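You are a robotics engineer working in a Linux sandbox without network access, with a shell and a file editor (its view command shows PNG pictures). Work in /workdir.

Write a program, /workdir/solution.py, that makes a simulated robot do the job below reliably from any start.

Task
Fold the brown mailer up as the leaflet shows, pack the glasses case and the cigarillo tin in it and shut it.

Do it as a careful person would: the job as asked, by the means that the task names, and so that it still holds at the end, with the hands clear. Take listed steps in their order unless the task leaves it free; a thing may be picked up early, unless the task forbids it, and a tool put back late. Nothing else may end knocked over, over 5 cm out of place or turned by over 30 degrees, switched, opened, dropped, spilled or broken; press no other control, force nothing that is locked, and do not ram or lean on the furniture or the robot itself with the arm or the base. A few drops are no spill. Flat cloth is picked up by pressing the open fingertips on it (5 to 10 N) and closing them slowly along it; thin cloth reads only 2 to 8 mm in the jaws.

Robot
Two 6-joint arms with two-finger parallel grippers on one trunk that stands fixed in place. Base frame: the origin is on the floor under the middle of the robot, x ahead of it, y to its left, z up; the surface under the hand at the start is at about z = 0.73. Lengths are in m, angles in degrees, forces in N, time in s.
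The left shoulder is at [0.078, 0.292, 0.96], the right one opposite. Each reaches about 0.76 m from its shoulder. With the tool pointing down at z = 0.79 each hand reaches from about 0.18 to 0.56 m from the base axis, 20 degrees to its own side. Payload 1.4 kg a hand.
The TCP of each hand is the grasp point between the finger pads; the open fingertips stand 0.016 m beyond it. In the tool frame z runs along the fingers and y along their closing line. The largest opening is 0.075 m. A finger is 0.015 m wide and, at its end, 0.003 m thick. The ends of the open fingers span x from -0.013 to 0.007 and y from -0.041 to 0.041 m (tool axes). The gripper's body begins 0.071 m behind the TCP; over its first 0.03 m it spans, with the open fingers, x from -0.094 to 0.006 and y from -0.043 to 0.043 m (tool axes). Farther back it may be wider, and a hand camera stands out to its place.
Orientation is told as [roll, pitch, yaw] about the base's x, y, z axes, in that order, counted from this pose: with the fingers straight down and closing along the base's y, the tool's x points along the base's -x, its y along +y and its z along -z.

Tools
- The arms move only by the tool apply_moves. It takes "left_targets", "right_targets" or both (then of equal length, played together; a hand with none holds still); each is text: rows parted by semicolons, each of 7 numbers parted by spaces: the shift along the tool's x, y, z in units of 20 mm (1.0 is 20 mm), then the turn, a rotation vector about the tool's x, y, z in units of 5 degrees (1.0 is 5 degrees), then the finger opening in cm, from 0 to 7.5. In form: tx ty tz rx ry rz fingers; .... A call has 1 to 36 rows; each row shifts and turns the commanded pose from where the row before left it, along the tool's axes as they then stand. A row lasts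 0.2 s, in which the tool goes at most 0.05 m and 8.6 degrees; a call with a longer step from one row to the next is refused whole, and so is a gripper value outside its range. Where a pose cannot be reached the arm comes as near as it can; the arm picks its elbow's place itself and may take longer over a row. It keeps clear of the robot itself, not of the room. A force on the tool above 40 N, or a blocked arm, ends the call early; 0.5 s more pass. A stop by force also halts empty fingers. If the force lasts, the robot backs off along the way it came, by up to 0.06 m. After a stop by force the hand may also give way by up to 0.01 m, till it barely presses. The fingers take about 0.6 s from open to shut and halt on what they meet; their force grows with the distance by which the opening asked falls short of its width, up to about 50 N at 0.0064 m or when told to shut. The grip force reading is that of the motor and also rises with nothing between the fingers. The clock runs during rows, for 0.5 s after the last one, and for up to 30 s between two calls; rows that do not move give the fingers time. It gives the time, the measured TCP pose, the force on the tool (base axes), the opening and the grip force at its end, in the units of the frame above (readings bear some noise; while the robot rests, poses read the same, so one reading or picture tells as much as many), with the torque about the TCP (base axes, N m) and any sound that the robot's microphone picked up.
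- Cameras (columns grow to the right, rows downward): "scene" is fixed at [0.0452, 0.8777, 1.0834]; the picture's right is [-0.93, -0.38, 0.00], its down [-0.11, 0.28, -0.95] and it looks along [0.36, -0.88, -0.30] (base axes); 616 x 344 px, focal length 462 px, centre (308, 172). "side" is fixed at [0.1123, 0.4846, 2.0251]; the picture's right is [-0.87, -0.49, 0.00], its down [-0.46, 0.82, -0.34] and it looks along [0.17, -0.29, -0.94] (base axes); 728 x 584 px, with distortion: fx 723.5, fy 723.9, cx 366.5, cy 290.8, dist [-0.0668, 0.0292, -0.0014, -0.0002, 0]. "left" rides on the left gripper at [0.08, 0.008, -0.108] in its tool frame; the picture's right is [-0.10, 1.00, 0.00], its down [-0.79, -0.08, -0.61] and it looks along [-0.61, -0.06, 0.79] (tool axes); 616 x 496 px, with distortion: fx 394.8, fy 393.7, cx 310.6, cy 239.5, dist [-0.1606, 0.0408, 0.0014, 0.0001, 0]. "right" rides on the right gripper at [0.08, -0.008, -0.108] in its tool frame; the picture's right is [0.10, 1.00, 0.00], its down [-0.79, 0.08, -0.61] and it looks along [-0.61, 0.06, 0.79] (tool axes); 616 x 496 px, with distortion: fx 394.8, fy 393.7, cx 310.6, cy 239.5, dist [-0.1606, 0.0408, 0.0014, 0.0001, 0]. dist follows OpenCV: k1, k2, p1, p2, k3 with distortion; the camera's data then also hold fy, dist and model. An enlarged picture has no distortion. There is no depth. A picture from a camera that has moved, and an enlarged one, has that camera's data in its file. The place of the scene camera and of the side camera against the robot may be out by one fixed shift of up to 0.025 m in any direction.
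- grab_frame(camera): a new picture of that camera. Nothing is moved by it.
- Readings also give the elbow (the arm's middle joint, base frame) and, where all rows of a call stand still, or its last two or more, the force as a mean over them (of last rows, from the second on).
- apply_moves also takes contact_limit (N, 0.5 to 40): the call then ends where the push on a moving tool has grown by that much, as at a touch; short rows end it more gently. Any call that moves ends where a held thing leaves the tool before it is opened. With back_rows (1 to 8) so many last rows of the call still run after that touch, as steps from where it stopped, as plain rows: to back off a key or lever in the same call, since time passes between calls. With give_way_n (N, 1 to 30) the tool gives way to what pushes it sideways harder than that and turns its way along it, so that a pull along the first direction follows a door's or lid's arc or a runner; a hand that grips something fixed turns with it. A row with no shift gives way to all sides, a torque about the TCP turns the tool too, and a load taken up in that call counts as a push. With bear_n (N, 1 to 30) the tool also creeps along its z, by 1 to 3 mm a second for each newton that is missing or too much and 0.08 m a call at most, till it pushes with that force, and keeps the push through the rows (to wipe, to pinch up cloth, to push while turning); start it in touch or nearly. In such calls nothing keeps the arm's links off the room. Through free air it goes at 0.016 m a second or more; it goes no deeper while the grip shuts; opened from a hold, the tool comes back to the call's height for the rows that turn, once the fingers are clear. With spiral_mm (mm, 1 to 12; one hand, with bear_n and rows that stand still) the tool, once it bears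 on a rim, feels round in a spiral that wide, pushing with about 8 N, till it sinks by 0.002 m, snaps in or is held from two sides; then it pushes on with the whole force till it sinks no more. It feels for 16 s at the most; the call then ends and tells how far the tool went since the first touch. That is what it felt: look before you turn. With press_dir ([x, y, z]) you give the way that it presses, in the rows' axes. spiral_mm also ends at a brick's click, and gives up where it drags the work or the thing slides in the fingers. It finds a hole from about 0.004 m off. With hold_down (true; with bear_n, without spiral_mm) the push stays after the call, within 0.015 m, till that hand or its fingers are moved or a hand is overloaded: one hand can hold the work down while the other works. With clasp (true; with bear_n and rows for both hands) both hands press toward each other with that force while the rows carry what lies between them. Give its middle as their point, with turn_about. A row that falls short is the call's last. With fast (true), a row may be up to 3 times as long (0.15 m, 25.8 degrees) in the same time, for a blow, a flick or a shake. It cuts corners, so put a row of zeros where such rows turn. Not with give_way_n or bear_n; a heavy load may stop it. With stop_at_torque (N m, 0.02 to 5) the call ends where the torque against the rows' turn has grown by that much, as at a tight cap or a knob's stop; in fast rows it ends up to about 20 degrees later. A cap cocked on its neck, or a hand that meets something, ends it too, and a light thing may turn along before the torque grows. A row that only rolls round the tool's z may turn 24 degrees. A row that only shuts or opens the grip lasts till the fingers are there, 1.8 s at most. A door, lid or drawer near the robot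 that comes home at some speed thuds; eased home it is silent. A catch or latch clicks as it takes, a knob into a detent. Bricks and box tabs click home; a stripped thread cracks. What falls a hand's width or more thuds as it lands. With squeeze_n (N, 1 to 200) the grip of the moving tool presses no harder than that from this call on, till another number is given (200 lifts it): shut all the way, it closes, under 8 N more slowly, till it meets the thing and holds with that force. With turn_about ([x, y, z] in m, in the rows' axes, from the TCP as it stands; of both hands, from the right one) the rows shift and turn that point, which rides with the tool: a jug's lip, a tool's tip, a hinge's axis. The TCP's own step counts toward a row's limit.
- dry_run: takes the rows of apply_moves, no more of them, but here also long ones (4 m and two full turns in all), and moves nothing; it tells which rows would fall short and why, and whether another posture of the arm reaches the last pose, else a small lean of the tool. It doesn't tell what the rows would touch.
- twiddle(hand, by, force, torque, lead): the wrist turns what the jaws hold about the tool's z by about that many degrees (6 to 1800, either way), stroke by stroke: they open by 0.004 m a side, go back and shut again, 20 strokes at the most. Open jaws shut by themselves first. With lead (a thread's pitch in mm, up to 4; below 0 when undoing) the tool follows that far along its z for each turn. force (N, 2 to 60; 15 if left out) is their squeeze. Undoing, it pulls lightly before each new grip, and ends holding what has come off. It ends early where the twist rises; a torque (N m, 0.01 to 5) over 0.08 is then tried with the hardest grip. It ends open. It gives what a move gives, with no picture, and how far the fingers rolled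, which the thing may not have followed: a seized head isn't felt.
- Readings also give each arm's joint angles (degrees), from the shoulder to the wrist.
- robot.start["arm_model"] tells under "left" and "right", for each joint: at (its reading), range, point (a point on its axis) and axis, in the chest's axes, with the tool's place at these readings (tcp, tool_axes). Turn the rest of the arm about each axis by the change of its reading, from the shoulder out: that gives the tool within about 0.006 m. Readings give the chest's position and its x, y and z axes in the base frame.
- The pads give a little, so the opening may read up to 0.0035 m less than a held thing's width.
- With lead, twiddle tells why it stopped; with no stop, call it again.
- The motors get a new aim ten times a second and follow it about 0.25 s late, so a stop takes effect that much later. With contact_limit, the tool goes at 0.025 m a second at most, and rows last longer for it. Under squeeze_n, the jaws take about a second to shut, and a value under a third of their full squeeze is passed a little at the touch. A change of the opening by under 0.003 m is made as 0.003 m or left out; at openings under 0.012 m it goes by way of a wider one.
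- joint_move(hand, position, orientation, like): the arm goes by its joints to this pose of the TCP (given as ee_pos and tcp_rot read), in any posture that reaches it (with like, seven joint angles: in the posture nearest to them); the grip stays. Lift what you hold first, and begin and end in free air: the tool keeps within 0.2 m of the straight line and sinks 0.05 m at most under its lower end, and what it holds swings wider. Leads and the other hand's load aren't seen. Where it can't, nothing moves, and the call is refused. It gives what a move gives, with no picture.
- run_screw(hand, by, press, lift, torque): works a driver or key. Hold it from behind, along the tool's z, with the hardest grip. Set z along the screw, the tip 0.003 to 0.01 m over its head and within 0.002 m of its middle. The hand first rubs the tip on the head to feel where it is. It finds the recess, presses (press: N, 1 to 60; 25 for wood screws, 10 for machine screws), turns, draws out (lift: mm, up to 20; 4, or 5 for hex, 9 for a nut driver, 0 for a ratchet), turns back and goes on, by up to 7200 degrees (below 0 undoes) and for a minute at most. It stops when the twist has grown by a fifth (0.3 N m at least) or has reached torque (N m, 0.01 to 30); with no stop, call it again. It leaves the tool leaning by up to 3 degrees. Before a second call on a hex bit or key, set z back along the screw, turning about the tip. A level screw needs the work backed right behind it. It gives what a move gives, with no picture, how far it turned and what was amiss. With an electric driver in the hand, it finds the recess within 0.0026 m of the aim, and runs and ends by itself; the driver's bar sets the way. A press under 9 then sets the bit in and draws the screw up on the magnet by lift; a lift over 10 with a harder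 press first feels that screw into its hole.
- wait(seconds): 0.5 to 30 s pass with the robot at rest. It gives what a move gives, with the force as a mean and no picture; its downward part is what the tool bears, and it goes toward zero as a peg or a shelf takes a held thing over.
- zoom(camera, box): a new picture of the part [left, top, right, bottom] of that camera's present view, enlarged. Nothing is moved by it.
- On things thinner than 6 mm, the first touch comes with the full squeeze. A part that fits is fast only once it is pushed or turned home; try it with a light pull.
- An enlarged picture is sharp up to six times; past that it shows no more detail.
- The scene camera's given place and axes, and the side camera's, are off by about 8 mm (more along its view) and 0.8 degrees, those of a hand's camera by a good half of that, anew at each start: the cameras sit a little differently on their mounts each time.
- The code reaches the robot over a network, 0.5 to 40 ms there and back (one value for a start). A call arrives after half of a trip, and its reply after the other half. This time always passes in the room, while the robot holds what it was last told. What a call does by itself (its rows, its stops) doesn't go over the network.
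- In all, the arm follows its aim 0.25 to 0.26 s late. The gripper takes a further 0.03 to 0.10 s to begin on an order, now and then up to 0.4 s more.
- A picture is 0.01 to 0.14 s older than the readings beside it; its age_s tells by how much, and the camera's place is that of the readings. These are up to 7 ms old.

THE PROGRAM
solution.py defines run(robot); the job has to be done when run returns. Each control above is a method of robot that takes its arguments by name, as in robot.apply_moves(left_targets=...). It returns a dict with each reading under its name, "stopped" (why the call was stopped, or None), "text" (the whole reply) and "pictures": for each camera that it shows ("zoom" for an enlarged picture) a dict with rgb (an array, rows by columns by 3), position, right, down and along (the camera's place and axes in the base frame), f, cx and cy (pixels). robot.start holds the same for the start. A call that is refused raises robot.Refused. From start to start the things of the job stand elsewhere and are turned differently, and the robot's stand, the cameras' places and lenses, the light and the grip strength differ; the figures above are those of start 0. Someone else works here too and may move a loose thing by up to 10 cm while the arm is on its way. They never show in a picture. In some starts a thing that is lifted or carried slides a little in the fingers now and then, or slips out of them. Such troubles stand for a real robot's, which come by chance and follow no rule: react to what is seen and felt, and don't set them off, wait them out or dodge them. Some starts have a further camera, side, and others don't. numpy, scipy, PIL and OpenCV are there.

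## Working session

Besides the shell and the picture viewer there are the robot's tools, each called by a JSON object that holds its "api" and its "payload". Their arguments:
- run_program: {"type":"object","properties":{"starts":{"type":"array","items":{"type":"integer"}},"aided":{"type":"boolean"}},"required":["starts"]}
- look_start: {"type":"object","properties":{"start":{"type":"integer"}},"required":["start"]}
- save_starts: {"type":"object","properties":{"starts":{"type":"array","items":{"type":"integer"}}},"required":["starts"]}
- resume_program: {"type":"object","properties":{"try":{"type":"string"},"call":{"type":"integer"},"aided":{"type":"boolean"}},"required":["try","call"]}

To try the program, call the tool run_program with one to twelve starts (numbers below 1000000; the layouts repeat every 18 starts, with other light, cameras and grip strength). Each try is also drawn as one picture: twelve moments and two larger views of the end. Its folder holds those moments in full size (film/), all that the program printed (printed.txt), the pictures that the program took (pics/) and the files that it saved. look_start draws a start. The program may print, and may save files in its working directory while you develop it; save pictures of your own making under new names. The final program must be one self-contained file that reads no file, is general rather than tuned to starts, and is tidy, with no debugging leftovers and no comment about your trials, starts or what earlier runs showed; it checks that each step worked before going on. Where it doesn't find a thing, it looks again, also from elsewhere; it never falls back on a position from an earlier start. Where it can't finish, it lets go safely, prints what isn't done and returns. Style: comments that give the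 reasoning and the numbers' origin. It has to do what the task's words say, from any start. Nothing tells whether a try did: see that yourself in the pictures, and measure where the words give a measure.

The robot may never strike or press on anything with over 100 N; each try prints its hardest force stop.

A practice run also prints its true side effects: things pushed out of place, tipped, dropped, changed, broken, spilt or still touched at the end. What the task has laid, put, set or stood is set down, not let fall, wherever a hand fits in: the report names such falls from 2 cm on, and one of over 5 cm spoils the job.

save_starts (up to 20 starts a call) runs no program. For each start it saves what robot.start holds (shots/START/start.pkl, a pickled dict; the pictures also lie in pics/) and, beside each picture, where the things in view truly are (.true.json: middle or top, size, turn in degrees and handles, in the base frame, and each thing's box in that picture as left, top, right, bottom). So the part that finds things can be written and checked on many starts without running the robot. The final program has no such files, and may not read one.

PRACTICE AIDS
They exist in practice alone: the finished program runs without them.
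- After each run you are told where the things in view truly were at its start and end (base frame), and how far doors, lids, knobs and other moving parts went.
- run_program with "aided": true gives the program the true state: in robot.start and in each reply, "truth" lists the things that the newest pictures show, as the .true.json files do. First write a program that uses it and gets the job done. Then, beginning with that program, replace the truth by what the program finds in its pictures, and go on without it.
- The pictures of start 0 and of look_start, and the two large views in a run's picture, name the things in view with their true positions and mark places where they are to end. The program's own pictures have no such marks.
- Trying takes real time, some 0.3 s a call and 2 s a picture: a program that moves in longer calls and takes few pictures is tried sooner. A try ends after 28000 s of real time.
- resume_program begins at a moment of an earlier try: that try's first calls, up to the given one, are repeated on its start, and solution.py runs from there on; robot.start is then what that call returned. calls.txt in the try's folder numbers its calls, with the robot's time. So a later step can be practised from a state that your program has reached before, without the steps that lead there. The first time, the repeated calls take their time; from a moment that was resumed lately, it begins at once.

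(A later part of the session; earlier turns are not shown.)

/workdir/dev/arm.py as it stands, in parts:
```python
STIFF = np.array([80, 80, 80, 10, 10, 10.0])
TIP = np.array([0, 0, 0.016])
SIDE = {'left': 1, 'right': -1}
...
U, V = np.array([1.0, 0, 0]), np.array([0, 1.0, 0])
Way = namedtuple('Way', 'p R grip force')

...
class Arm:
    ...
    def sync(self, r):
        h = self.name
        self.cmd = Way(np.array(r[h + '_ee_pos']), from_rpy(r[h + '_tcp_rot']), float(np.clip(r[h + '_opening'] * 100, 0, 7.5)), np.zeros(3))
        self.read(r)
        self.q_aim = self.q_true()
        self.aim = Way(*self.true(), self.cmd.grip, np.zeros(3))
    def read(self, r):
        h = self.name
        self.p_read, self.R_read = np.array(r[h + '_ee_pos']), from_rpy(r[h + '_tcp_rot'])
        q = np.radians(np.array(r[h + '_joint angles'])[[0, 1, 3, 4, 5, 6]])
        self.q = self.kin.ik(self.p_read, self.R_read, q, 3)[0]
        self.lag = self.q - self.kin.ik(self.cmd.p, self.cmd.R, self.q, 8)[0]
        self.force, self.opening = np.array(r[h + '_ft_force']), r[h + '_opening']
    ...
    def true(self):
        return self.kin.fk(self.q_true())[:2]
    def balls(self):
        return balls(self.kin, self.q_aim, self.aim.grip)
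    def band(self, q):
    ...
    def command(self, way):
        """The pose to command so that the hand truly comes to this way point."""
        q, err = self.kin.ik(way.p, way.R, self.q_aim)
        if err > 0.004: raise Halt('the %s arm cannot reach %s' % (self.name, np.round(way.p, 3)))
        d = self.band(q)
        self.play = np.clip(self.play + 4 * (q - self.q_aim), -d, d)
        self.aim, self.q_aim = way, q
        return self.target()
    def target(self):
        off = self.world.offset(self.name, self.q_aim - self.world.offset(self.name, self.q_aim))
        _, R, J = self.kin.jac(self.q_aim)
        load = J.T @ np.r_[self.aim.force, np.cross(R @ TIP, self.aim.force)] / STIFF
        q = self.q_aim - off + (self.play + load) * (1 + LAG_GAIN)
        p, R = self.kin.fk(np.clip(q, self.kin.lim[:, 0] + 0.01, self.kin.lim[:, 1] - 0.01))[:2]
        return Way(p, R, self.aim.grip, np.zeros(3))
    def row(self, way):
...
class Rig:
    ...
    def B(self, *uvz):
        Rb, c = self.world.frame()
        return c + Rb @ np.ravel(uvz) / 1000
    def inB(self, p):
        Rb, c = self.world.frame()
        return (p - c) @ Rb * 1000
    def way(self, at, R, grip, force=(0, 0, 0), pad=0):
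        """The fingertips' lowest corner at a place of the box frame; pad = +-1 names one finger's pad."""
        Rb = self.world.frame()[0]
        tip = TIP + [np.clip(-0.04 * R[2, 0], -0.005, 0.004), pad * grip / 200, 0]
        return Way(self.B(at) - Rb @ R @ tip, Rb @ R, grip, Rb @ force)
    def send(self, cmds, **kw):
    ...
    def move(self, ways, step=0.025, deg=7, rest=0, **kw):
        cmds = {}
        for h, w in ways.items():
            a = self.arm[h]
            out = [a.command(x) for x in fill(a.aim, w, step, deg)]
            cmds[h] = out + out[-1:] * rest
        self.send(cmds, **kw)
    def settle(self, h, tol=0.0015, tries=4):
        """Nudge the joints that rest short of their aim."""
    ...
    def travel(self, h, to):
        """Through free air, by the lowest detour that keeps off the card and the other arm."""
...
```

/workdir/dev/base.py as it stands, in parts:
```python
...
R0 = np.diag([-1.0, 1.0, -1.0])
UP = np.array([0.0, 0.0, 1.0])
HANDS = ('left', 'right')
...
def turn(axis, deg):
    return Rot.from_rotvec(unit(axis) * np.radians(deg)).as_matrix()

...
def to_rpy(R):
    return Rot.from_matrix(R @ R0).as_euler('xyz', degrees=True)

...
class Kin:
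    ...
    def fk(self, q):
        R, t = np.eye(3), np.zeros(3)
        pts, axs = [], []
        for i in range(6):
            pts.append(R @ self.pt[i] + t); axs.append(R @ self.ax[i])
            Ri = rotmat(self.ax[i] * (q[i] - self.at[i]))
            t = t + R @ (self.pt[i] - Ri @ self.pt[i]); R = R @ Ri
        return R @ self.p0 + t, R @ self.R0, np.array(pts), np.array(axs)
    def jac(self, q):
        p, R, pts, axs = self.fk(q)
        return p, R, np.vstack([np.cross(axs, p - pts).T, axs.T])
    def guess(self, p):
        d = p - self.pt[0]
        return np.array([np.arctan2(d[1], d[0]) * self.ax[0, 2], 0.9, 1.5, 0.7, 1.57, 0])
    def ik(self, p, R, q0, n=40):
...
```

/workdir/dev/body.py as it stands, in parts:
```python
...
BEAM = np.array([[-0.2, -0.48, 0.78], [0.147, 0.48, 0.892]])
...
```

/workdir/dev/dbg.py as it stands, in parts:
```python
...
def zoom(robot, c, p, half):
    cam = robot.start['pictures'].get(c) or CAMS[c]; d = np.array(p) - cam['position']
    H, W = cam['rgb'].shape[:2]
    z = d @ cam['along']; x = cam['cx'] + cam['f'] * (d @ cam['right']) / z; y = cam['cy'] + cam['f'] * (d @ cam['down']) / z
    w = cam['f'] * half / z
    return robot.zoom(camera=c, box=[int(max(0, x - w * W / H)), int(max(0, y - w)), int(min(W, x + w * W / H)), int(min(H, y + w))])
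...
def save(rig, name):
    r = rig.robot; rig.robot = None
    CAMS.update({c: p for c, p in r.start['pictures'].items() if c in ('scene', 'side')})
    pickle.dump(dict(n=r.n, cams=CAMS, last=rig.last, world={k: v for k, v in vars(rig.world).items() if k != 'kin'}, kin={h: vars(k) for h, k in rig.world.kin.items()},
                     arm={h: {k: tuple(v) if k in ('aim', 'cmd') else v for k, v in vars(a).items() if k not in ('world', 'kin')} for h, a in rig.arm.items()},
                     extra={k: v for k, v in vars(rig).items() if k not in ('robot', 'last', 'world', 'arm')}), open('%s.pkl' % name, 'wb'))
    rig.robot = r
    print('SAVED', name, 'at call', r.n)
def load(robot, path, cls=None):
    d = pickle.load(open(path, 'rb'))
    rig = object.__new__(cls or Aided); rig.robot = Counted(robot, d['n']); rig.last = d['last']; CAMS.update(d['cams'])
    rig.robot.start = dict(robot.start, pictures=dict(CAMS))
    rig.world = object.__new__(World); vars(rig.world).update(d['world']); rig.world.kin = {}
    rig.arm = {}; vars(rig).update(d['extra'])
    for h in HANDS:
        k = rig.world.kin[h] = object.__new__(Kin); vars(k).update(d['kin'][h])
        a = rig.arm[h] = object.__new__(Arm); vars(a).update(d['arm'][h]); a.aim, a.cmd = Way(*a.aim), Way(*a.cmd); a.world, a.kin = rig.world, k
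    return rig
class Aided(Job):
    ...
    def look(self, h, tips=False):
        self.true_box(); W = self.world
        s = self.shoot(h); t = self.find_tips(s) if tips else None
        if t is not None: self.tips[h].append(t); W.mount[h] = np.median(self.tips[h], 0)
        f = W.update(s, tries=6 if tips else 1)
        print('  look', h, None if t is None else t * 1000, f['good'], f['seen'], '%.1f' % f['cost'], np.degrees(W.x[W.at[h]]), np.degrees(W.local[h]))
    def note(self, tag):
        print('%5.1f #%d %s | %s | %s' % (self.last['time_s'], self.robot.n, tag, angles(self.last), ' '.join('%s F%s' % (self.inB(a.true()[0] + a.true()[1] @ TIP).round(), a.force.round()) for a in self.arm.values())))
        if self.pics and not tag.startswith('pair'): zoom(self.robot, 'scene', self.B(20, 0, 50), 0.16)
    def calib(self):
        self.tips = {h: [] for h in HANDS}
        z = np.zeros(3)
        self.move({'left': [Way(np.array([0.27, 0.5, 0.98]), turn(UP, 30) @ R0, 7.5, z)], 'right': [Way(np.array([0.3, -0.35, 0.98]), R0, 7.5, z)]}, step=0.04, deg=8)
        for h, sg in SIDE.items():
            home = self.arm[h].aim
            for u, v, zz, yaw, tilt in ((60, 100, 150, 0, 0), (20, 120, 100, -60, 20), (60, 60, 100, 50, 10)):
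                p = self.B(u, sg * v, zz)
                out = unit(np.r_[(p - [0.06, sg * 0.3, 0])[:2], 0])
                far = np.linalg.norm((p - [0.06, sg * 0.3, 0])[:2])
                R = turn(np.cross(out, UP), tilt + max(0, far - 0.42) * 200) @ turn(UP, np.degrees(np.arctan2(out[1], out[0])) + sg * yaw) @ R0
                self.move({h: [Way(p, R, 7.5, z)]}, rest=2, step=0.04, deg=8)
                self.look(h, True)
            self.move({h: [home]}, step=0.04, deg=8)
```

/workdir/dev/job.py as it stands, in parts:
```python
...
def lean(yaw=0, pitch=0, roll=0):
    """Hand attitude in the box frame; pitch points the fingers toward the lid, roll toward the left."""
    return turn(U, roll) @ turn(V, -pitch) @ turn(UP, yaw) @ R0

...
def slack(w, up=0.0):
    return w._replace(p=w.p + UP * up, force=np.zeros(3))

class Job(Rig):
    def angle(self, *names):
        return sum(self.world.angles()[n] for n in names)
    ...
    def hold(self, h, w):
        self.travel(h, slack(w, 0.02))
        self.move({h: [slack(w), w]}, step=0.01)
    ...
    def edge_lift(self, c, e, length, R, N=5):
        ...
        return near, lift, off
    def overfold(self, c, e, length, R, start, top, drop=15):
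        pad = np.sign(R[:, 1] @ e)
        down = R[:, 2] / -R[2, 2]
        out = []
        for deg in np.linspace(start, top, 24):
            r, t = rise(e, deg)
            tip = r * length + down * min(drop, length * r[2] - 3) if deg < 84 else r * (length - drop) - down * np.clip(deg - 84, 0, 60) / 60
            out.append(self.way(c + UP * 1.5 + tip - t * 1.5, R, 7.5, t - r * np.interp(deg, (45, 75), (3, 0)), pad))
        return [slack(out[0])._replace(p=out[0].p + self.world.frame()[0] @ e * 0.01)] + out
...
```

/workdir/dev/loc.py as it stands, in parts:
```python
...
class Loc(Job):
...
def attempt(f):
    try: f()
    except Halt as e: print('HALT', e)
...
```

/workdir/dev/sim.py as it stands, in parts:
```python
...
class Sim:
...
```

```bash
cd /workdir; cat > dev/e16.py <<'E'
def run(robot):
    j = load(robot, '/workdir/runs/018_start2/calib.pkl'); h = 'left'
    w = j.way((20, -68, 3), lean(0, 30, 35), 0, (0, 0, -20))
    j.hold('right', w); j.note('press')
    c, e = np.array([-59, 40, 0]), -U
    R = turn(np.cross(UP, e), 6) @ turn(UP, 90) @ R0
    near = j.edge_lift(c, e, 68, R)[0]
    j.travel(h, near[0]); j.move({h: near[1:]}, step=0.012); j.look(h)
    near, lift, off = j.edge_lift(c, e, 68, R, 8)
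    j.move({h: near[1:]}); j.settle(h); j.note('near'); save(j, 'near')
    def show():
        a = j.arm[h]; p, Rt = a.true(); print('   pad', j.inB(p + Rt @ (TIP + [0, np.sign(R[:, 1] @ e) * 0.0375, 0])), np.degrees(a.lag))
    for k, w in enumerate(lift):
        j.move({h: [w]}, step=0.004); j.note('lift %d' % k); show()
    j.move({h: off}, step=0.01); j.look(h); j.note('let go'); save(j, 'up')
    if j.angle('front') < 6: return
    ways = j.overfold(c, e, 68, R, j.angle('front'), 158)
    j.move({h: ways[:1]}, step=0.015)
    for k in range(1, len(ways), 3):
        j.move({h: ways[k:k + 3]}, step=0.007); j.note('over %d' % k); show()
    zoom(j.robot, 'scene', j.B(-30, 25, 40), 0.13)
    j.move({h: ways[-1:]}, rest=12); j.note('held'); show()
    back = [slack(w) for w in j.overfold(c, e, 68, R, 80, 158)[:0:-4]]
    j.move({h: back + [slack(back[-1], 0.04)]}, step=0.015)
    j.look(h); j.note('rest'); save(j, 'front'); zoom(j.robot, 'scene', j.B(-30, 25, 40), 0.13)
E
cd dev; ./mk.sh base.py vis.py body.py est.py arm.py job.py dbg.py e16.py
```

```text
(no output)
```

{"api": "resume_program", "payload": {"try": "018_start2", "call": 15, "aided": true}}

```text
start 2: the program ran to its end; ended at 52 s after 21 calls; force stops 0; side effects: parcel is still touched; picture: runs/020_start2/film.png
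truly, at the start (base frame, m): brown mailer middle [0.346, 0.14, 0.731], turned -106.0 degrees; glasses case middle [0.405, -0.208, 0.748], turned -117.0 degrees; brown mailer inside top [0.35, 0.138, 0.733], turned -106.0 degrees; cigarillo tin middle [0.483, -0.248, 0.747], turned -117.0 degrees; brown mailer left outer wall middle [0.383, 0.267, 0.731], turned to -0.0 degrees (shut 90.0, open 0.0); brown mailer front wall middle [0.257, 0.165, 0.731], turned to 0.0 degrees (shut 90.0, open 0.0); brown mailer left front ear middle [0.291, 0.281, 0.731], turned to -0.0 degrees (shut 90.0, open 0.0); brown mailer back wall middle [0.435, 0.114, 0.731], turned to -0.0 degrees (shut 90.0, open 0.0); brown mailer left wall top middle [0.393, 0.303, 0.731], turned to 0.0 degrees (shut 90.0, open 0.0); brown mailer left back ear middle [0.468, 0.231, 0.731], turned to 0.0 degrees (shut 90.0, open 0.0); brown mailer left inner wall middle [0.403, 0.338, 0.731], turned to 0.0 degrees (shut 90.0, open 0.0); brown mailer right outer wall middle [0.309, 0.012, 0.731], turned to -0.0 degrees (shut 90.0, open 0.0); brown mailer right front ear middle [0.224, 0.048, 0.731], turned to -0.0 degrees (shut 90.0, open 0.0); brown mailer right back ear middle [0.4, -0.002, 0.731], turned to 0.0 degrees (shut 90.0, open 0.0); brown mailer lid middle [0.523, 0.088, 0.731], turned to -0.0 degrees (shut 90.0, open 0.0); brown mailer left lid wing middle [0.554, 0.196, 0.731], turned to 0.0 degrees (shut 90.0, open 0.0)
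truly, at the end (base frame, m): brown mailer middle [0.356, 0.14, 0.731], turned -110.0 degrees; glasses case middle [0.405, -0.208, 0.748], turned -117.0 degrees; brown mailer inside top [0.36, 0.138, 0.733], turned -110.0 degrees; cigarillo tin middle [0.483, -0.248, 0.747], turned -117.0 degrees; brown mailer right outer wall middle [0.31, 0.015, 0.732], turned to 0.0 degrees (shut 90.0, open 0.0); brown mailer front wall middle [0.269, 0.172, 0.732], turned to 0.0 degrees (shut 90.0, open 0.0); brown mailer right back ear middle [0.4, -0.006, 0.732], turned to 0.0 degrees (shut 90.0, open 0.0); brown mailer right wall top middle [0.297, -0.02, 0.732], turned to -0.0 degrees (shut 90.0, open 0.0); brown mailer right front ear middle [0.228, 0.058, 0.732], turned to 0.0 degrees (shut 90.0, open 0.0); brown mailer left front ear middle [0.312, 0.285, 0.732], turned to 0.0 degrees (shut 90.0, open 0.0); brown mailer back wall middle [0.444, 0.107, 0.732], turned to 0.0 degrees (shut 90.0, open 0.0); brown mailer right inner wall middle [0.285, -0.054, 0.732], turned to -0.0 degrees (shut 90.0, open 0.0); brown mailer left outer wall middle [0.402, 0.264, 0.732], turned to 0.0 degrees (shut 90.0, open 0.0); brown mailer right lid wing middle [0.491, -0.03, 0.732], turned to 0.0 degrees (shut 90.0, open 0.0); brown mailer lid middle [0.529, 0.076, 0.732], turned to -0.0 degrees (shut 90.0, open 0.0); brown mailer left wall top middle [0.415, 0.299, 0.732], turned to 0.0 degrees (shut 90.0, open 0.0)
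truly, parts that move: brown mailer left outer wall turns from 90 (shut) to 0 (open) degrees: -0 at the start, -0 to -0 on the way, 0 at the end; brown mailer front wall turns from 90 (shut) to 0 (open) degrees: 0 at the start, 0 to 5.3 on the way, 0 at the end; brown mailer left front ear turns from 90 (shut) to 0 (open) degrees: -0 at the start, -0 to -0 on the way, 0 at the end; brown mailer back wall turns from 90 (shut) to 0 (open) degrees: -0 at the start, -0 to -0 on the way, 0 at the end; brown mailer left wall top turns from 90 (shut) to 0 (open) degrees: 0 at the start, 0 to 0 on the way, 0 at the end; brown mailer left back ear turns from 90 (shut) to 0 (open) degrees: 0 at the start, 0 to 0 on the way, 0 at the end; brown mailer left inner wall turns from 90 (shut) to 0 (open) degrees: 0 at the start, 0 to 0 on the way, 0 at the end; brown mailer right outer wall turns from 90 (shut) to 0 (open) degrees: -0 at the start, -0 to -0 on the way, 0 at the end
 33.2 #17 press |  box [0.346, 0.14, 0.731] -16.0 t0 | [-175.  329.  232.] F[-1. -2. -1.] [ 20. -63.  10.] F[-5. -7. 28.]
  look left None 79 90 0.3 [ 0.7  1.1 -1.4  1.4  2.1  1.  -0.   0.1  1.   1. ] [ 0.  -0.   0.   0.  -0.  -0.1]
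 40.4 #25 near |  box [0.346, 0.14, 0.731] -16.0 t0 | [-95.  40.  13.] F[-2.  1. -0.] [ 20. -63.  10.] F[-5. -7. 29.]
SAVED near at call 25
 41.5 #26 lift 0 |  box [0.346, 0.14, 0.731] -16.0 t0 | [-98.  40.   5.] F[ 1.  1. 10.] [ 20. -63.  10.] F[-5. -6. 29.]
   pad [-135.7   40.     1.1] [-0.4 -1.3 -0.6  1.   0.  -1.1]
 42.6 #27 lift 1 |  box [0.349, 0.14, 0.731] -17.0 t0 | [-94.  40.   4.] F[-10.   6.   6.] [ 21. -63.  10.] F[-5. -6. 28.]
   pad [-131.2   40.4    0.8] [ 0.1 -0.1  3.5 11.4  0.6 -2.6]
 43.3 #28 lift 2 |  box [0.35, 0.14, 0.732] -18.0 t0 | [-93.  42.   4.] F[-7.  5. -0.] [ 22. -63.  10.] F[-3. -4. 26.]
   pad [-130.6   41.9    0.8] [-0.   1.8  3.7 11.7  1.6 -2.7]
 44.4 #29 lift 3 | front=5 box [0.355, 0.14, 0.731] -20.0 t0 | [-84.  48.  12.] F[-6.  4. -4.] [ 24. -63.  10.] F[-3. -5. 28.]
   pad [-121.4   48.6    7.5] [-0.1  2.4  3.7  8.   2.9 -2.5]
 45.6 #30 lift 4 |  box [0.356, 0.14, 0.731] -20.0 t0 | [-13.  44.  52.] F[ 1. -1.  0.] [ 24. -62.  10.] F[-3. -4. 27.]
   pad [-47.8  42.7  39.2] [-0.1  0.8  0.2 -0.3  0.7 -0.6]
 46.7 #31 lift 5 |  box [0.356, 0.14, 0.731] -20.0 t0 | [-21.  43.  55.] F[-1. -0. -2.] [ 24. -62.  10.] F[-4. -4. 28.]
   pad [-57.   41.6  43.2] [-0.2  1.   0.9 -1.3  0.2 -0.3]
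 47.8 #32 lift 6 |  box [0.356, 0.14, 0.731] -20.0 t0 | [-27.  42.  60.] F[ 0.  0. -2.] [ 24. -62.  10.] F[-3. -4. 27.]
   pad [-63.1  41.2  49.5] [-0.2  0.8  1.1 -1.2 -0.  -0.1]
 48.9 #33 lift 7 |  box [0.356, 0.14, 0.731] -20.0 t0 | [-30.  42.  64.] F[ 1.  0. -1.] [ 24. -62.  10.] F[-4. -4. 27.]
   pad [-66.1  40.8  55.5] [-0.3  0.7  0.9 -0.9 -0.2  0.1]
 50.1 #34 lift 8 |  box [0.356, 0.14, 0.731] -20.0 t0 | [-32.  42.  67.] F[-2.  1. -0.] [ 24. -62.  10.] F[-3. -6. 27.]
   pad [-68.8  40.5  59.8] [-0.4 -0.9  1.1 -0.8 -0.3  0.3]
  look left None 99 108 0.1 [ 0.7  1.1 -1.4  1.3  2.1  1.  -0.   0.1  1.   1. ] [ 0.   0.  -0.  -0.  -0.1  0. ]
 51.9 #36 let go |  box [0.356, 0.14, 0.731] -20.0 t0 | [-115.   29.   50.] F[ 0. -1. -1.] [ 19. -64.  10.] F[-4. -5. 27.]
SAVED up at call 36
```

```bash
cd /workdir; python3 - <<'E'
s=open('/workdir/dev/arm.py').read()
s=s.replace("Way = namedtuple('Way', 'p R grip force')","FREE = np.zeros(6)\nWay = namedtuple('Way', 'p R grip force', defaults=[FREE])")
s=s.replace(", 0, 7.5)), np.zeros(3))",", 0, 7.5)))").replace("self.cmd.grip, np.zeros(3))","self.cmd.grip)").replace("self.aim.grip, np.zeros(3))","self.aim.grip)")
s=s.replace("""        _, R, J = self.kin.jac(self.q_aim)
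        load = J.T @ np.r_[self.aim.force, np.cross(R @ TIP, self.aim.force)] / STIFF
""","""        load = self.kin.jac(self.q_aim)[2].T @ self.aim.force / STIFF
""")
s=s.replace("return Way(self.B(at) - Rb @ R @ tip, Rb @ R, grip, Rb @ force)","return Way(self.B(at) - Rb @ R @ tip, Rb @ R, grip, np.r_[Rb @ force, Rb @ np.cross(R @ tip, force)])")
s=s.replace("force=np.zeros(3)","force=FREE")
open('/workdir/dev/arm.py','w').write(s)
s=open('/workdir/dev/job.py').read()
s=s.replace("force=np.zeros(3)","force=FREE")
s=s.replace("    def overfold(self","""    def pinch_lift(self, c, e, length, R, top=50, press=20):
        pad = np.sign(R[:, 1] @ e)
        axis = np.cross(e, UP)
        heel = c - e * (75 - length) / 2 + UP * 3
        first = turn(axis, -4) @ R
        near = [self.way(heel + UP * z, first, 7.5, pad=-pad) for z in (30, 9)]
        land = [self.way(heel, first, 7.5, pad=-pad), self.way(heel, first, 7.5, -press * UP, -pad)]
        gap = (length + (75 - length) / 2) / 10
        roll = [self.way(heel, turn(axis, deg) @ R, gap, -press * UP, -pad)._replace(grip=0) for deg in range(-4, top + 1, 3)]
        return near, land, roll
    def overfold(self""")
open('/workdir/dev/job.py','w').write(s)
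s=open('/workdir/dev/dbg.py').read()
s=s.replace("z = np.zeros(3)","z = FREE").replace("a.aim, a.cmd = Way(*a.aim), Way(*a.cmd);","a.aim, a.cmd = Way(*a.aim[:3], np.r_[a.aim[3], 0, 0, 0][:6]), Way(*a.cmd[:3]);")
open('/workdir/dev/dbg.py','w').write(s)
E
cat > dev/e16.py <<'E'
def trial(j):
    h = 'left'
    c, e = np.array([-59, 30, 0]), -U
    R = turn(UP, 90) @ R0
    near = j.pinch_lift(c, e, 68, R)[0]
    j.travel(h, near[0]); j.move({h: near[1:]}, step=0.012); j.look(h)
    near, land, roll = j.pinch_lift(c, e, 68, R)
    j.move({h: near[1:]}); j.settle(h); j.note('near')
    def show():
        a = j.arm[h]; p, Rt = a.true(); print('   pads', *[j.inB(p + Rt @ (TIP + [0, s * a.opening / 2, 0])) for s in (1, -1)], np.degrees(a.lag), a.opening, j.last[h + '_grasp_force'])
    j.move({h: land}, step=0.004); j.note('land'); show()
    j.move({h: roll[:1]}, rest=3, squeeze_n=8); j.note('pinch'); show()
    for k in range(1, len(roll), 3):
        j.move({h: roll[k:k + 3]}); j.note('roll %d' % k); show()
    a = j.arm[h].aim
    j.move({h: [a._replace(grip=7.5)]}, rest=2); j.move({h: [slack(a)._replace(grip=7.5), slack(a)._replace(grip=7.5, p=a.p - a.R[:, 2] * 0.03)]}); j.note('off')
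def run(robot):
    j = load(robot, '/workdir/runs/018_start2/calib.pkl'); j.pics = True
    trial(j); save(j, 'up')
E
cat > /tmp/t.py <<'E'
exec(open('/workdir/dev/loc.py').read()); exec(open('/workdir/dev/e16.py').read())
j=Loc(Sim(2,k=0.003)); s=j.robot
j.move({h:[Way(np.array([0.3,SIDE[h]*0.3+0.05,0.9]),R0,7.5)] for h in HANDS})
attempt(lambda:trial(j))
E
python3 /tmp/t.py; cd dev; ./mk.sh base.py vis.py body.py est.py arm.py job.py dbg.py e16.py
```

```text
  7.4 near |  | box 346 140 -16.0 t0 | 
  9.9 land |  | box 346 140 -16.0 t0 | Lfp0/table:31.0
   pads [-128.7   30.1    0.2] [-54.4  31.3   5.6] [-0.4 -4.9 -3.2 -5.  -5.4  0.7] 0.07449196726726753 0
 11.2 pinch |  | box 346 140 -16.0 t0 | Lfp0/table:26.1 front/Lfm0:25.2 front/Lfp0:8.3
   pads [-127.4   30.2    0.3] [-68.6  31.2   2.9] [-0.4 -4.8 -1.4 -4.4 -5.5  0.7] 0.05885937466733645 7.953387072964574
 12.3 roll 1 | front=9 | box 346 140 -16.0 t0 | front/Lfp0:9.6 front/Lfm0:27.7
   pads [-126.7   30.2   10.8] [-68.6  31.1   4.3] [-0.3 -4.6 -1.1 -0.7 -5.3 -0.1] 0.05852711835208585 7.962560255326082
 13.4 roll 4 | front=17 | box 346 140 -16.0 t0 | front/Lfp0:11.1 front/Lfm0:26.7
   pads [-124.4   30.3   21. ] [-68.2  31.    5.7] [-0.2 -4.6 -0.7  3.7 -5.1 -0.9] 0.05826980323083508 7.972287433858014
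 14.5 roll 7 | front=26 | box 346 140 -16.0 t0 | front/Lfp0:12.7 front/Lfm0:26.3
   pads [-120.6   30.4   30.9] [-67.6  30.9   7. ] [-0.1 -4.6 -0.3  8.1 -4.7 -1.7] 0.05808828019884634 7.981212305765837
 15.6 roll 10 | front=34 | box 346 140 -16.0 t0 | front/Lfp0:14.1 front/Lfm0:25.5
   pads [-115.3   30.4   40. ] [-66.8  30.8   8.3] [-0.  -4.6  0.1 12.3 -4.3 -2.5] 0.05797633970020952 7.9891815834895965
 16.7 roll 13 | front=43 | box 346 140 -16.0 t0 | front/Lfp0:15.4 front/Lfm0:23.5
   pads [-108.6   30.5   48.2] [-65.7  30.7   9.3] [ 0.  -4.5  0.5 16.3 -3.8 -3.2] 0.057926879492658484 7.996485057778727
 17.8 roll 16 | front=51 | box 346 140 -16.0 t0 | front/Lfp0:16.4 front/Lfm0:20.8
   pads [-100.8   30.5   55.3] [-64.4  30.6  10.2] [ 0.1 -4.5  0.8 19.9 -3.2 -3.8] 0.05797360448027947 8.004519281980038
HALT the left arm cannot reach [0.3 0.2 0.8]
```

```bash
cd /workdir; python3 - <<'E'
s=open('/workdir/dev/job.py').read()
s=s.replace("top=50, press=20","top=49, press=15").replace("first = turn(axis, -4) @ R","first = turn(axis, -2.3) @ R").replace("range(-4, top + 1, 3)","range(-2, top + 1, 3)")
open('/workdir/dev/job.py','w').write(s)
s=open('/workdir/dev/e16.py').read()
s=s.replace("p=a.p - a.R[:, 2] * 0.03)]})","p=a.p + UP * 0.03)]})")
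open('/workdir/dev/e16.py','w').write(s)
E
python3 /tmp/t.py; cd dev; ./mk.sh base.py vis.py body.py est.py arm.py job.py dbg.py e16.py
```

```text
  7.4 near |  | box 346 140 -16.0 t0 | 
  9.7 land |  | box 346 140 -16.0 t0 | base/Lfm0:15.3
   pads [-131.8   31.1    0.2] [-56.9  31.1   3. ] [-0.4 -3.5 -2.3 -3.2 -4.1 -0.4] 0.07501051885761681 0.07880966324466954
 11.0 pinch |  | box 345 140 -16.0 t0 | Lfp0/table:11.0 base/Lfm0:16.6 front/Lfp0:18.4
   pads [-127.7   31.2    1. ] [-58.6  31.4   3. ] [-0.4 -3.5 -0.9 -4.1 -4.  -0.3] 0.06919228033457482 7.973549926376904
 12.1 roll 1 | front=10 | box 345 140 -16.0 t0 | base/Lfm0:15.5 front/Lfp0:9.1
   pads [-126.9   31.2   12.1] [-58.8  31.4   3.4] [-0.2 -3.6 -0.6 -0.7 -3.8 -0.7] 0.06865140737462405 7.966193116807915
 13.2 roll 4 | front=19 | box 345 140 -16.0 t0 | base/Lfm0:15.3 front/Lfp0:10.3
   pads [-124.3   31.2   22.8] [-59.   31.4   3.8] [-0.2 -3.7 -0.3  2.7 -3.6 -1.2] 0.06799423630847844 7.96295780134318
 14.3 roll 7 | front=28 | box 345 140 -16.0 t0 | base/Lfm0:14.7 front/Lfp0:11.5
   pads [-120.    31.2   32.9] [-59.1  31.4   4.3] [-0.1 -3.7 -0.   6.  -3.3 -1.6] 0.06725765235907905 7.961430102224142
 15.4 roll 10 | front=9 | box 346 140 -16.1 t0 | base/Lfm0:23.5 front/Lfp0:12.5
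   pads [-82.   31.7  18.1] [-58.9  32.1   4.6] [-0.  -3.1 -0.1  5.2 -2.8 -1.6] 0.026801493302984453 0
 16.5 roll 13 | front=9 | box 346 140 -16.1 t0 | base/Lfm0:11.2
   pads [-58.5  32.1   4.5] [-58.5  32.1   4.5] [ 0.  -3.   0.1  5.3 -2.3 -1.4] 0 0
 17.4 roll 16 | front=9 | box 346 140 -16.1 t0 | base/Lfm0:10.3
   pads [-58.3  32.1   4.7] [-58.3  32.1   4.7] [ 0.  -3.   0.3  7.2 -2.  -1.7] 0 0
 20.6 off | front=9 | box 346 140 -16.1 t0 | base/Lfm0:17.7
```

{"api": "resume_program", "payload": {"try": "018_start2", "call": 15, "aided": true}}

```text
start 2: the program crashed; ended at 36 s after 8 calls; force stops 0; side effects: parcel is still touched; picture: runs/021_start2/film.png
truly, at the start (base frame, m): brown mailer middle [0.346, 0.14, 0.731], turned -106.0 degrees; glasses case middle [0.405, -0.208, 0.748], turned -117.0 degrees; brown mailer inside top [0.35, 0.138, 0.733], turned -106.0 degrees; cigarillo tin middle [0.483, -0.248, 0.747], turned -117.0 degrees; brown mailer left outer wall middle [0.383, 0.267, 0.731], turned to -0.0 degrees (shut 90.0, open 0.0); brown mailer front wall middle [0.257, 0.165, 0.731], turned to 0.0 degrees (shut 90.0, open 0.0); brown mailer left front ear middle [0.291, 0.281, 0.731], turned to -0.0 degrees (shut 90.0, open 0.0); brown mailer back wall middle [0.435, 0.114, 0.731], turned to -0.0 degrees (shut 90.0, open 0.0); brown mailer left wall top middle [0.393, 0.303, 0.731], turned to 0.0 degrees (shut 90.0, open 0.0); brown mailer left back ear middle [0.468, 0.231, 0.731], turned to 0.0 degrees (shut 90.0, open 0.0); brown mailer left inner wall middle [0.403, 0.338, 0.731], turned to 0.0 degrees (shut 90.0, open 0.0); brown mailer right outer wall middle [0.309, 0.012, 0.731], turned to -0.0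 degrees (shut 90.0, open 0.0); brown mailer right front ear middle [0.224, 0.048, 0.731], turned to -0.0 degrees (shut 90.0, open 0.0); brown mailer right back ear middle [0.4, -0.002, 0.731], turned to 0.0 degrees (shut 90.0, open 0.0); brown mailer lid middle [0.523, 0.088, 0.731], turned to -0.0 degrees (shut 90.0, open 0.0); brown mailer left lid wing middle [0.554, 0.196, 0.731], turned to 0.0 degrees (shut 90.0, open 0.0)
truly, at the end (base frame, m): brown mailer middle [0.346, 0.14, 0.732], turned -106.0 degrees; glasses case middle [0.405, -0.208, 0.748], turned -117.0 degrees; brown mailer inside top [0.35, 0.138, 0.733], turned -106.0 degrees; cigarillo tin middle [0.483, -0.248, 0.747], turned -117.0 degrees; brown mailer front wall middle [0.257, 0.165, 0.731], turned to 0.0 degrees (shut 90.0, open 0.0); brown mailer left front ear middle [0.291, 0.281, 0.731], turned to 0.0 degrees (shut 90.0, open 0.0); brown mailer left outer wall middle [0.383, 0.267, 0.732], turned to 0.0 degrees (shut 90.0, open 0.0); brown mailer right front ear middle [0.224, 0.048, 0.731], turned to 0.0 degrees (shut 90.0, open 0.0); brown mailer left wall top middle [0.393, 0.303, 0.732], turned to 0.0 degrees (shut 90.0, open 0.0); brown mailer right outer wall middle [0.309, 0.012, 0.732], turned to 0.0 degrees (shut 90.0, open 0.0); brown mailer back wall middle [0.435, 0.114, 0.732], turned to -0.0 degrees (shut 90.0, open 0.0); brown mailer left inner wall middle [0.403, 0.338, 0.732], turned to 0.0 degrees (shut 90.0, open 0.0); brown mailer left back ear middle [0.468, 0.231, 0.732], turned to -0.0 degrees (shut 90.0, open 0.0); brown mailer right wall top middle [0.299, -0.024, 0.732], turned to -0.0 degrees (shut 90.0, open 0.0); brown mailer right back ear middle [0.4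, -0.002, 0.732], turned to -0.0 degrees (shut 90.0, open 0.0); brown mailer right inner wall middle [0.289, -0.059, 0.732], turned to -0.0 degrees (shut 90.0, open 0.0)
truly, parts that move: brown mailer left outer wall turns from 90 (shut) to 0 (open) degrees: -0 at the start, -0 to -0 on the way, 0 at the end; brown mailer front wall turns from 90 (shut) to 0 (open) degrees: 0 at the start, 0 to 0 on the way, 0 at the end; brown mailer left front ear turns from 90 (shut) to 0 (open) degrees: -0 at the start, -0 to -0 on the way, 0 at the end; brown mailer back wall turns from 90 (shut) to 0 (open) degrees: -0 at the start, -0 to -0 on the way, -0 at the end; brown mailer left wall top turns from 90 (shut) to 0 (open) degrees: 0 at the start, 0 to 0 on the way, 0 at the end; brown mailer left back ear turns from 90 (shut) to 0 (open) degrees: 0 at the start, 0 to 0 on the way, -0 at the end; brown mailer left inner wall turns from 90 (shut) to 0 (open) degrees: 0 at the start, 0 to 0 on the way, 0 at the end; brown mailer right outer wall turns from 90 (shut) to 0 (open) degrees: -0 at the start, -0 to -0 on the way, 0 at the end
  look left None 67 82 0.4 [ 0.6  1.1 -1.5  1.5  2.2  1.  -0.   0.1  0.9  1. ] [-0.  -0.   0.   0.1  0.1 -0. ]
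 33.3 #21 near |  box [0.346, 0.14, 0.731] -16.0 t0 | [-92.  29.  11.] F[ 0. -1. -2.] [  89. -486.  235.] F[-1.  0. -0.]
Traceback (most recent call last):
  File "solution.py", line 791, in run
    trial(j); save(j, 'up')
    ~~~~~^^^
  File "solution.py", line 783, in trial
    j.move({h: land}, step=0.004); j.note('land'); show()
    ~~~~~~^^^^^^^^^^^^^^^^^^^^^^^
  File "solution.py", line 483, in move
    self.send(cmds, **kw)
    ~~~~~~~~~^^^^^^^^^^^^
  File "solution.py", line 473, in send
    raise Stopped(self.last['stopped'] or [l for l in self.last['text'].split('\n') if 'out of reach' in l][0])
<run_path>.Stopped: left hand out of reach, approached as far as the arm can: row 9 (row 9: the arm would meet the robot's body; short by 0.009 m and 2.0 degrees)
```

```bash
cd /workdir; cat > /tmp/t.py <<'E'
exec(open('/workdir/dev/loc.py').read())
np.set_printoptions(precision=3)
j=Loc(Sim(2,k=0.003)); s=j.robot; h='left'
c, e = np.array([-59, 30, 0]), -U
R = turn(UP, 90) @ R0
near, land, roll = j.pinch_lift(c, e, 68, R)
a=j.arm[h]; a.q_aim=a.kin.guess(near[0].p)
for w in near+land:
    t=a.command(w); q=a.kin.ik(t.p,t.R,a.q_aim)[0]; b=balls(a.kin,q,7.5)
    d=np.linalg.norm(np.maximum(np.maximum(BEAM[0]-b[:,:3],b[:,:3]-BEAM[1]),0),axis=1)-b[:,3]
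    print(w.p,t.p,to_rpy(t.R),np.degrees(q).round(),d.min(),b[d.argmin()],d.argmin())
    print(a.kin.fk(q)[2])
E
python3 /tmp/t.py; cat dev/fitclear.py | head -60
```

```text
[0.264 0.195 0.777] [0.265 0.197 0.778] [-2.917 -0.181 75.01 ] [ 16.   9. 148.  20.  90.  91.] 0.05480548550864282 [0.216 0.216 0.833 0.014] 9
[[0.06  0.3   0.919]
 [0.079 0.294 0.96 ]
 [0.12  0.283 1.22 ]
 [0.264 0.242 1.018]
 [0.306 0.23  0.946]
 [0.27  0.241 0.909]]
[0.264 0.195 0.756] [0.26  0.198 0.752] [-1.572 -0.201 75.005] [ 16.  16. 149.  13.  90.  91.] 0.05148008357648991 [0.212 0.217 0.809 0.014] 9
[[0.06  0.3   0.919]
 [0.079 0.294 0.96 ]
 [0.148 0.275 1.214]
 [0.265 0.242 0.993]
 [0.305 0.231 0.92 ]
 [0.268 0.241 0.883]]
[0.264 0.195 0.747] [0.26  0.198 0.743] [-1.565 -0.201 75.005] [ 16.  18. 150.  11.  90.  91.] 0.05128659365330464 [0.212 0.217 0.8   0.014] 9
[[0.06  0.3   0.919]
 [0.079 0.294 0.96 ]
 [0.159 0.272 1.211]
 [0.265 0.242 0.984]
 [0.305 0.231 0.911]
 [0.268 0.241 0.874]]
[0.264 0.195 0.747] [0.222 0.22  0.731] [ 6.907 -4.043 74.362] [ 16.  21. 151.  15.  94.  91.] 0.02122501899729988 [0.182 0.233 0.795 0.014] 9
[[0.06  0.3   0.919]
 [0.079 0.294 0.96 ]
 [0.17  0.269 1.207]
 [0.259 0.243 0.972]
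 [0.288 0.235 0.894]
 [0.247 0.249 0.864]]
import pickle,re,sys,glob
exec(open('/workdir/dev/base.py').read())
from scipy.optimize import least_squares
np.set_printoptions(precision=0,suppress=True,linewidth=200)
def frames(kin,q,h,g):
    p,R,pts,ax=kin.fk(q)
    def fr(x,y): 
        x=unit(x); z=unit(np.cross(x,y)); return np.stack([x,np.cross(z,x),z],1)
    out=[(R,p),(R,p+R[:,1]*g/200),(R@np.diag([1,-1,1]),p-R[:,1]*g/200),(R@np.diag([1,1 if h=='left' else -1,1]),p),
         (fr(ax[4],np.cross(ax[5],ax[4])),pts[4]),(fr(ax[4],ax[3]),pts[3]),(fr(pts[3]-pts[2],ax[2]),pts[3])]
    return np.array([o[0] for o in out]),np.array([o[1] for o in out])
rows=[]
for f in glob.glob('/workdir/runs/*/clear.pkl'):
  d=pickle.load(open(f,'rb')); s=d['start']
  kin={h:Kin(s['arm_model'][h],np.array(s['chest position'])) for h in HANDS}
  for x in d['data']:
    fix=x['fix']; mov='left' if fix=='right' else 'right'
    m=re.match(mov+r' hand would fall short: row [\d, ]+\(row (\d+): the arm would meet the other arm; short by ([\d.]+) m and ([\d.]+)',x['text'])
    if m and int(m[1])>4 and '\n' not in x['text'].strip():
        k=int(m[1])-3-float(m[2])/0.01
        if k<0 or float(m[2])>0.02: continue
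        i=int(k); q=x['qs'][i]+(k-i)*(x['qs'][min(i+1,33)]-x['qs'][i]); hit=1
    elif 'every' in x['text']: q=x['qs'][-1]; hit=0
    else: continue
    rows.append((frames(kin[fix],x['qa'],fix,7.5),frames(kin[mov],q,mov,7.5),hit))
print(len(rows))
RA=np.array([r[0][0] for r in rows]);pA=np.array([r[0][1] for r in rows])*1000;RB=np.array([r[1][0] for r in rows]);pB=np.array([r[1][1] for r in rows])*1000;hit=np.array([r[2] for r in rows])
caps=[('wrist',[0],[-44,0,-85,-44,0,-130,29]),('railA',[0],[-4,-36,-72,-4,36,-72,10]),('railB',[0],[-84,-36,-72,-84,36,-72,10]),
('sideL',[0],[-4,36,-75,-84,36,-75,10]),('sideR',[0],[-4,-36,-75,-84,-36,-75,10]),
('fs',[1,2],[2,2,12,0,8,-55,4]),('fl',[1,2],[-5,2,12,-85,8,-55,4]),('ft',[1,2],[0,16,-55,-85,16,-55,6]),
('cam',[3],[80,8,-108,88,8,-120,16]),('stalk',[3],[80,4,-115,-20,0,-115,6]),
('l5',[4],[0,0,-10,0,0,0,15]),('l5b',[4],[-40,0,-30,-40,0,10,29]),('l4',[5],[45,0,-74,65,0,-74,32]),('l4b',[5],[0,-20,0,0,20,0,29]),('l4c',[5],[50,0,0,50,0,-70,15]),
('fore',[6],[-40,0,0,-200,0,30,25])]
def segd(a0,a1,b0,b1):
    u,v,w=a1-a0,b1-b0,a0-b0
    A,B,C,D,E=(u*u).sum(-1)+1e-9,(u*v).sum(-1),(v*v).sum(-1)+1e-9,(u*w).sum(-1),(v*w).sum(-1)
    s=np.clip((B*E-C*D)/(A*C-B*B+1e-9),0,1); t=np.clip((B*s+E)/C,0,1); s=np.clip((B*t-D)/A,0,1)
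    return np.linalg.norm(w+s[...,None]*u-t[...,None]*v,axis=-1)
idx=[(i,f) for i,c in enumerate(caps) for f in c[1]]; I=np.array([a for a,b in idx]); F=np.array([b for a,b in idx])
x0=np.r_[np.array([c[2] for c in caps],float).ravel(),5]
def dist(x):
    c=x[:-1].reshape(-1,7)[I]
    W=lambda R,p,k:np.einsum('nkij,kj->nki',R[:,F],c[:,k:k+3])+p[:,F]
    D=segd(W(RA,pA,0)[:,:,None],W(RA,pA,3)[:,:,None],W(RB,pB,0)[:,None],W(RB,pB,3)[:,None])-c[:,6][:,None]-c[:,6]
    return D.reshape(len(D),-1)
def res(x):
    r=dist(x).min(1)-x[-1]
    return np.r_[np.where(hit,r,np.minimum(r,0))/2,(x-x0)/10]
print('frames check',(pA[0,4]-pA[0,5])@RA[0,5],(pA[0,0]-pA[0,4])@RA[0,4], np.percentile(dist(x0).min(1)[hit>0],[5,25,50,75,95]))
o=least_squares(res,x0,loss='soft_l1',max_nfev=25); x=o.x
D=dist(x); r=D.min(1)-x[-1]; print('margin',x[-1],np.percentile(r[hit>0],[1,5,25,50,75,95,99]))
a=D.argmin(1)[hit>0]; n=len(I); cnt=np.bincount(np.r_[I[a//n],I[a%n]],minlength=len(caps))
for c,v,k in zip(caps,x[:-1].reshape(-1,7),cnt): print(c[0],v,k)
```

View /workdir/runs/021_start2/film.png

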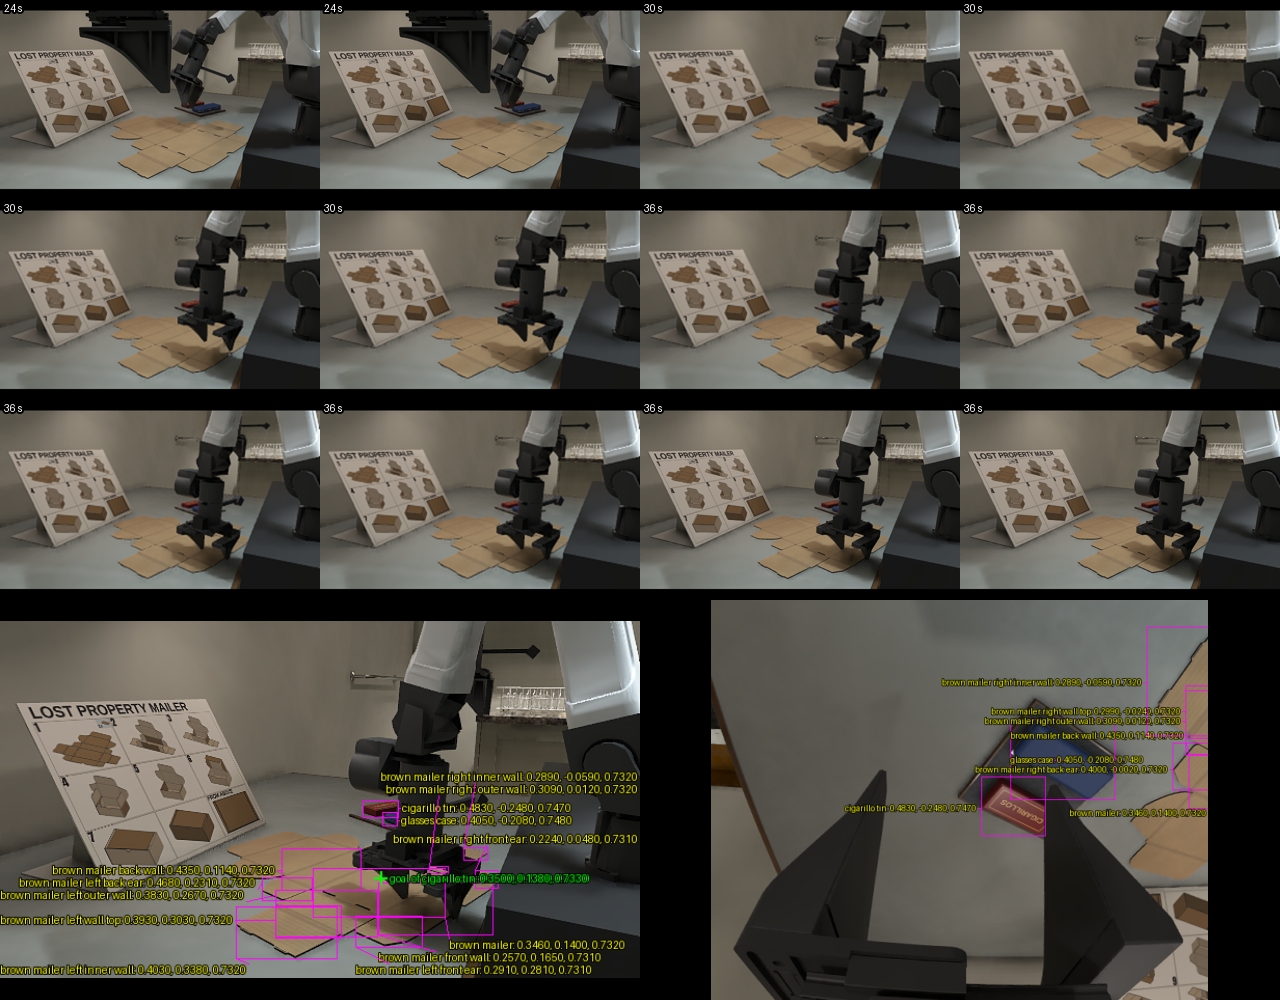

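```bash
cd /workdir
sed -i 's/np.array(\[-59, 30, 0\])/np.array([-59, 80, 0])/' dev/e16.py; sed -i 's/top=49, press=15/top=49, press=12/' dev/job.py; cd dev; ./mk.sh base.py vis.py body.py est.py arm.py job.py dbg.py e16.py
```

```text
(no output)
```

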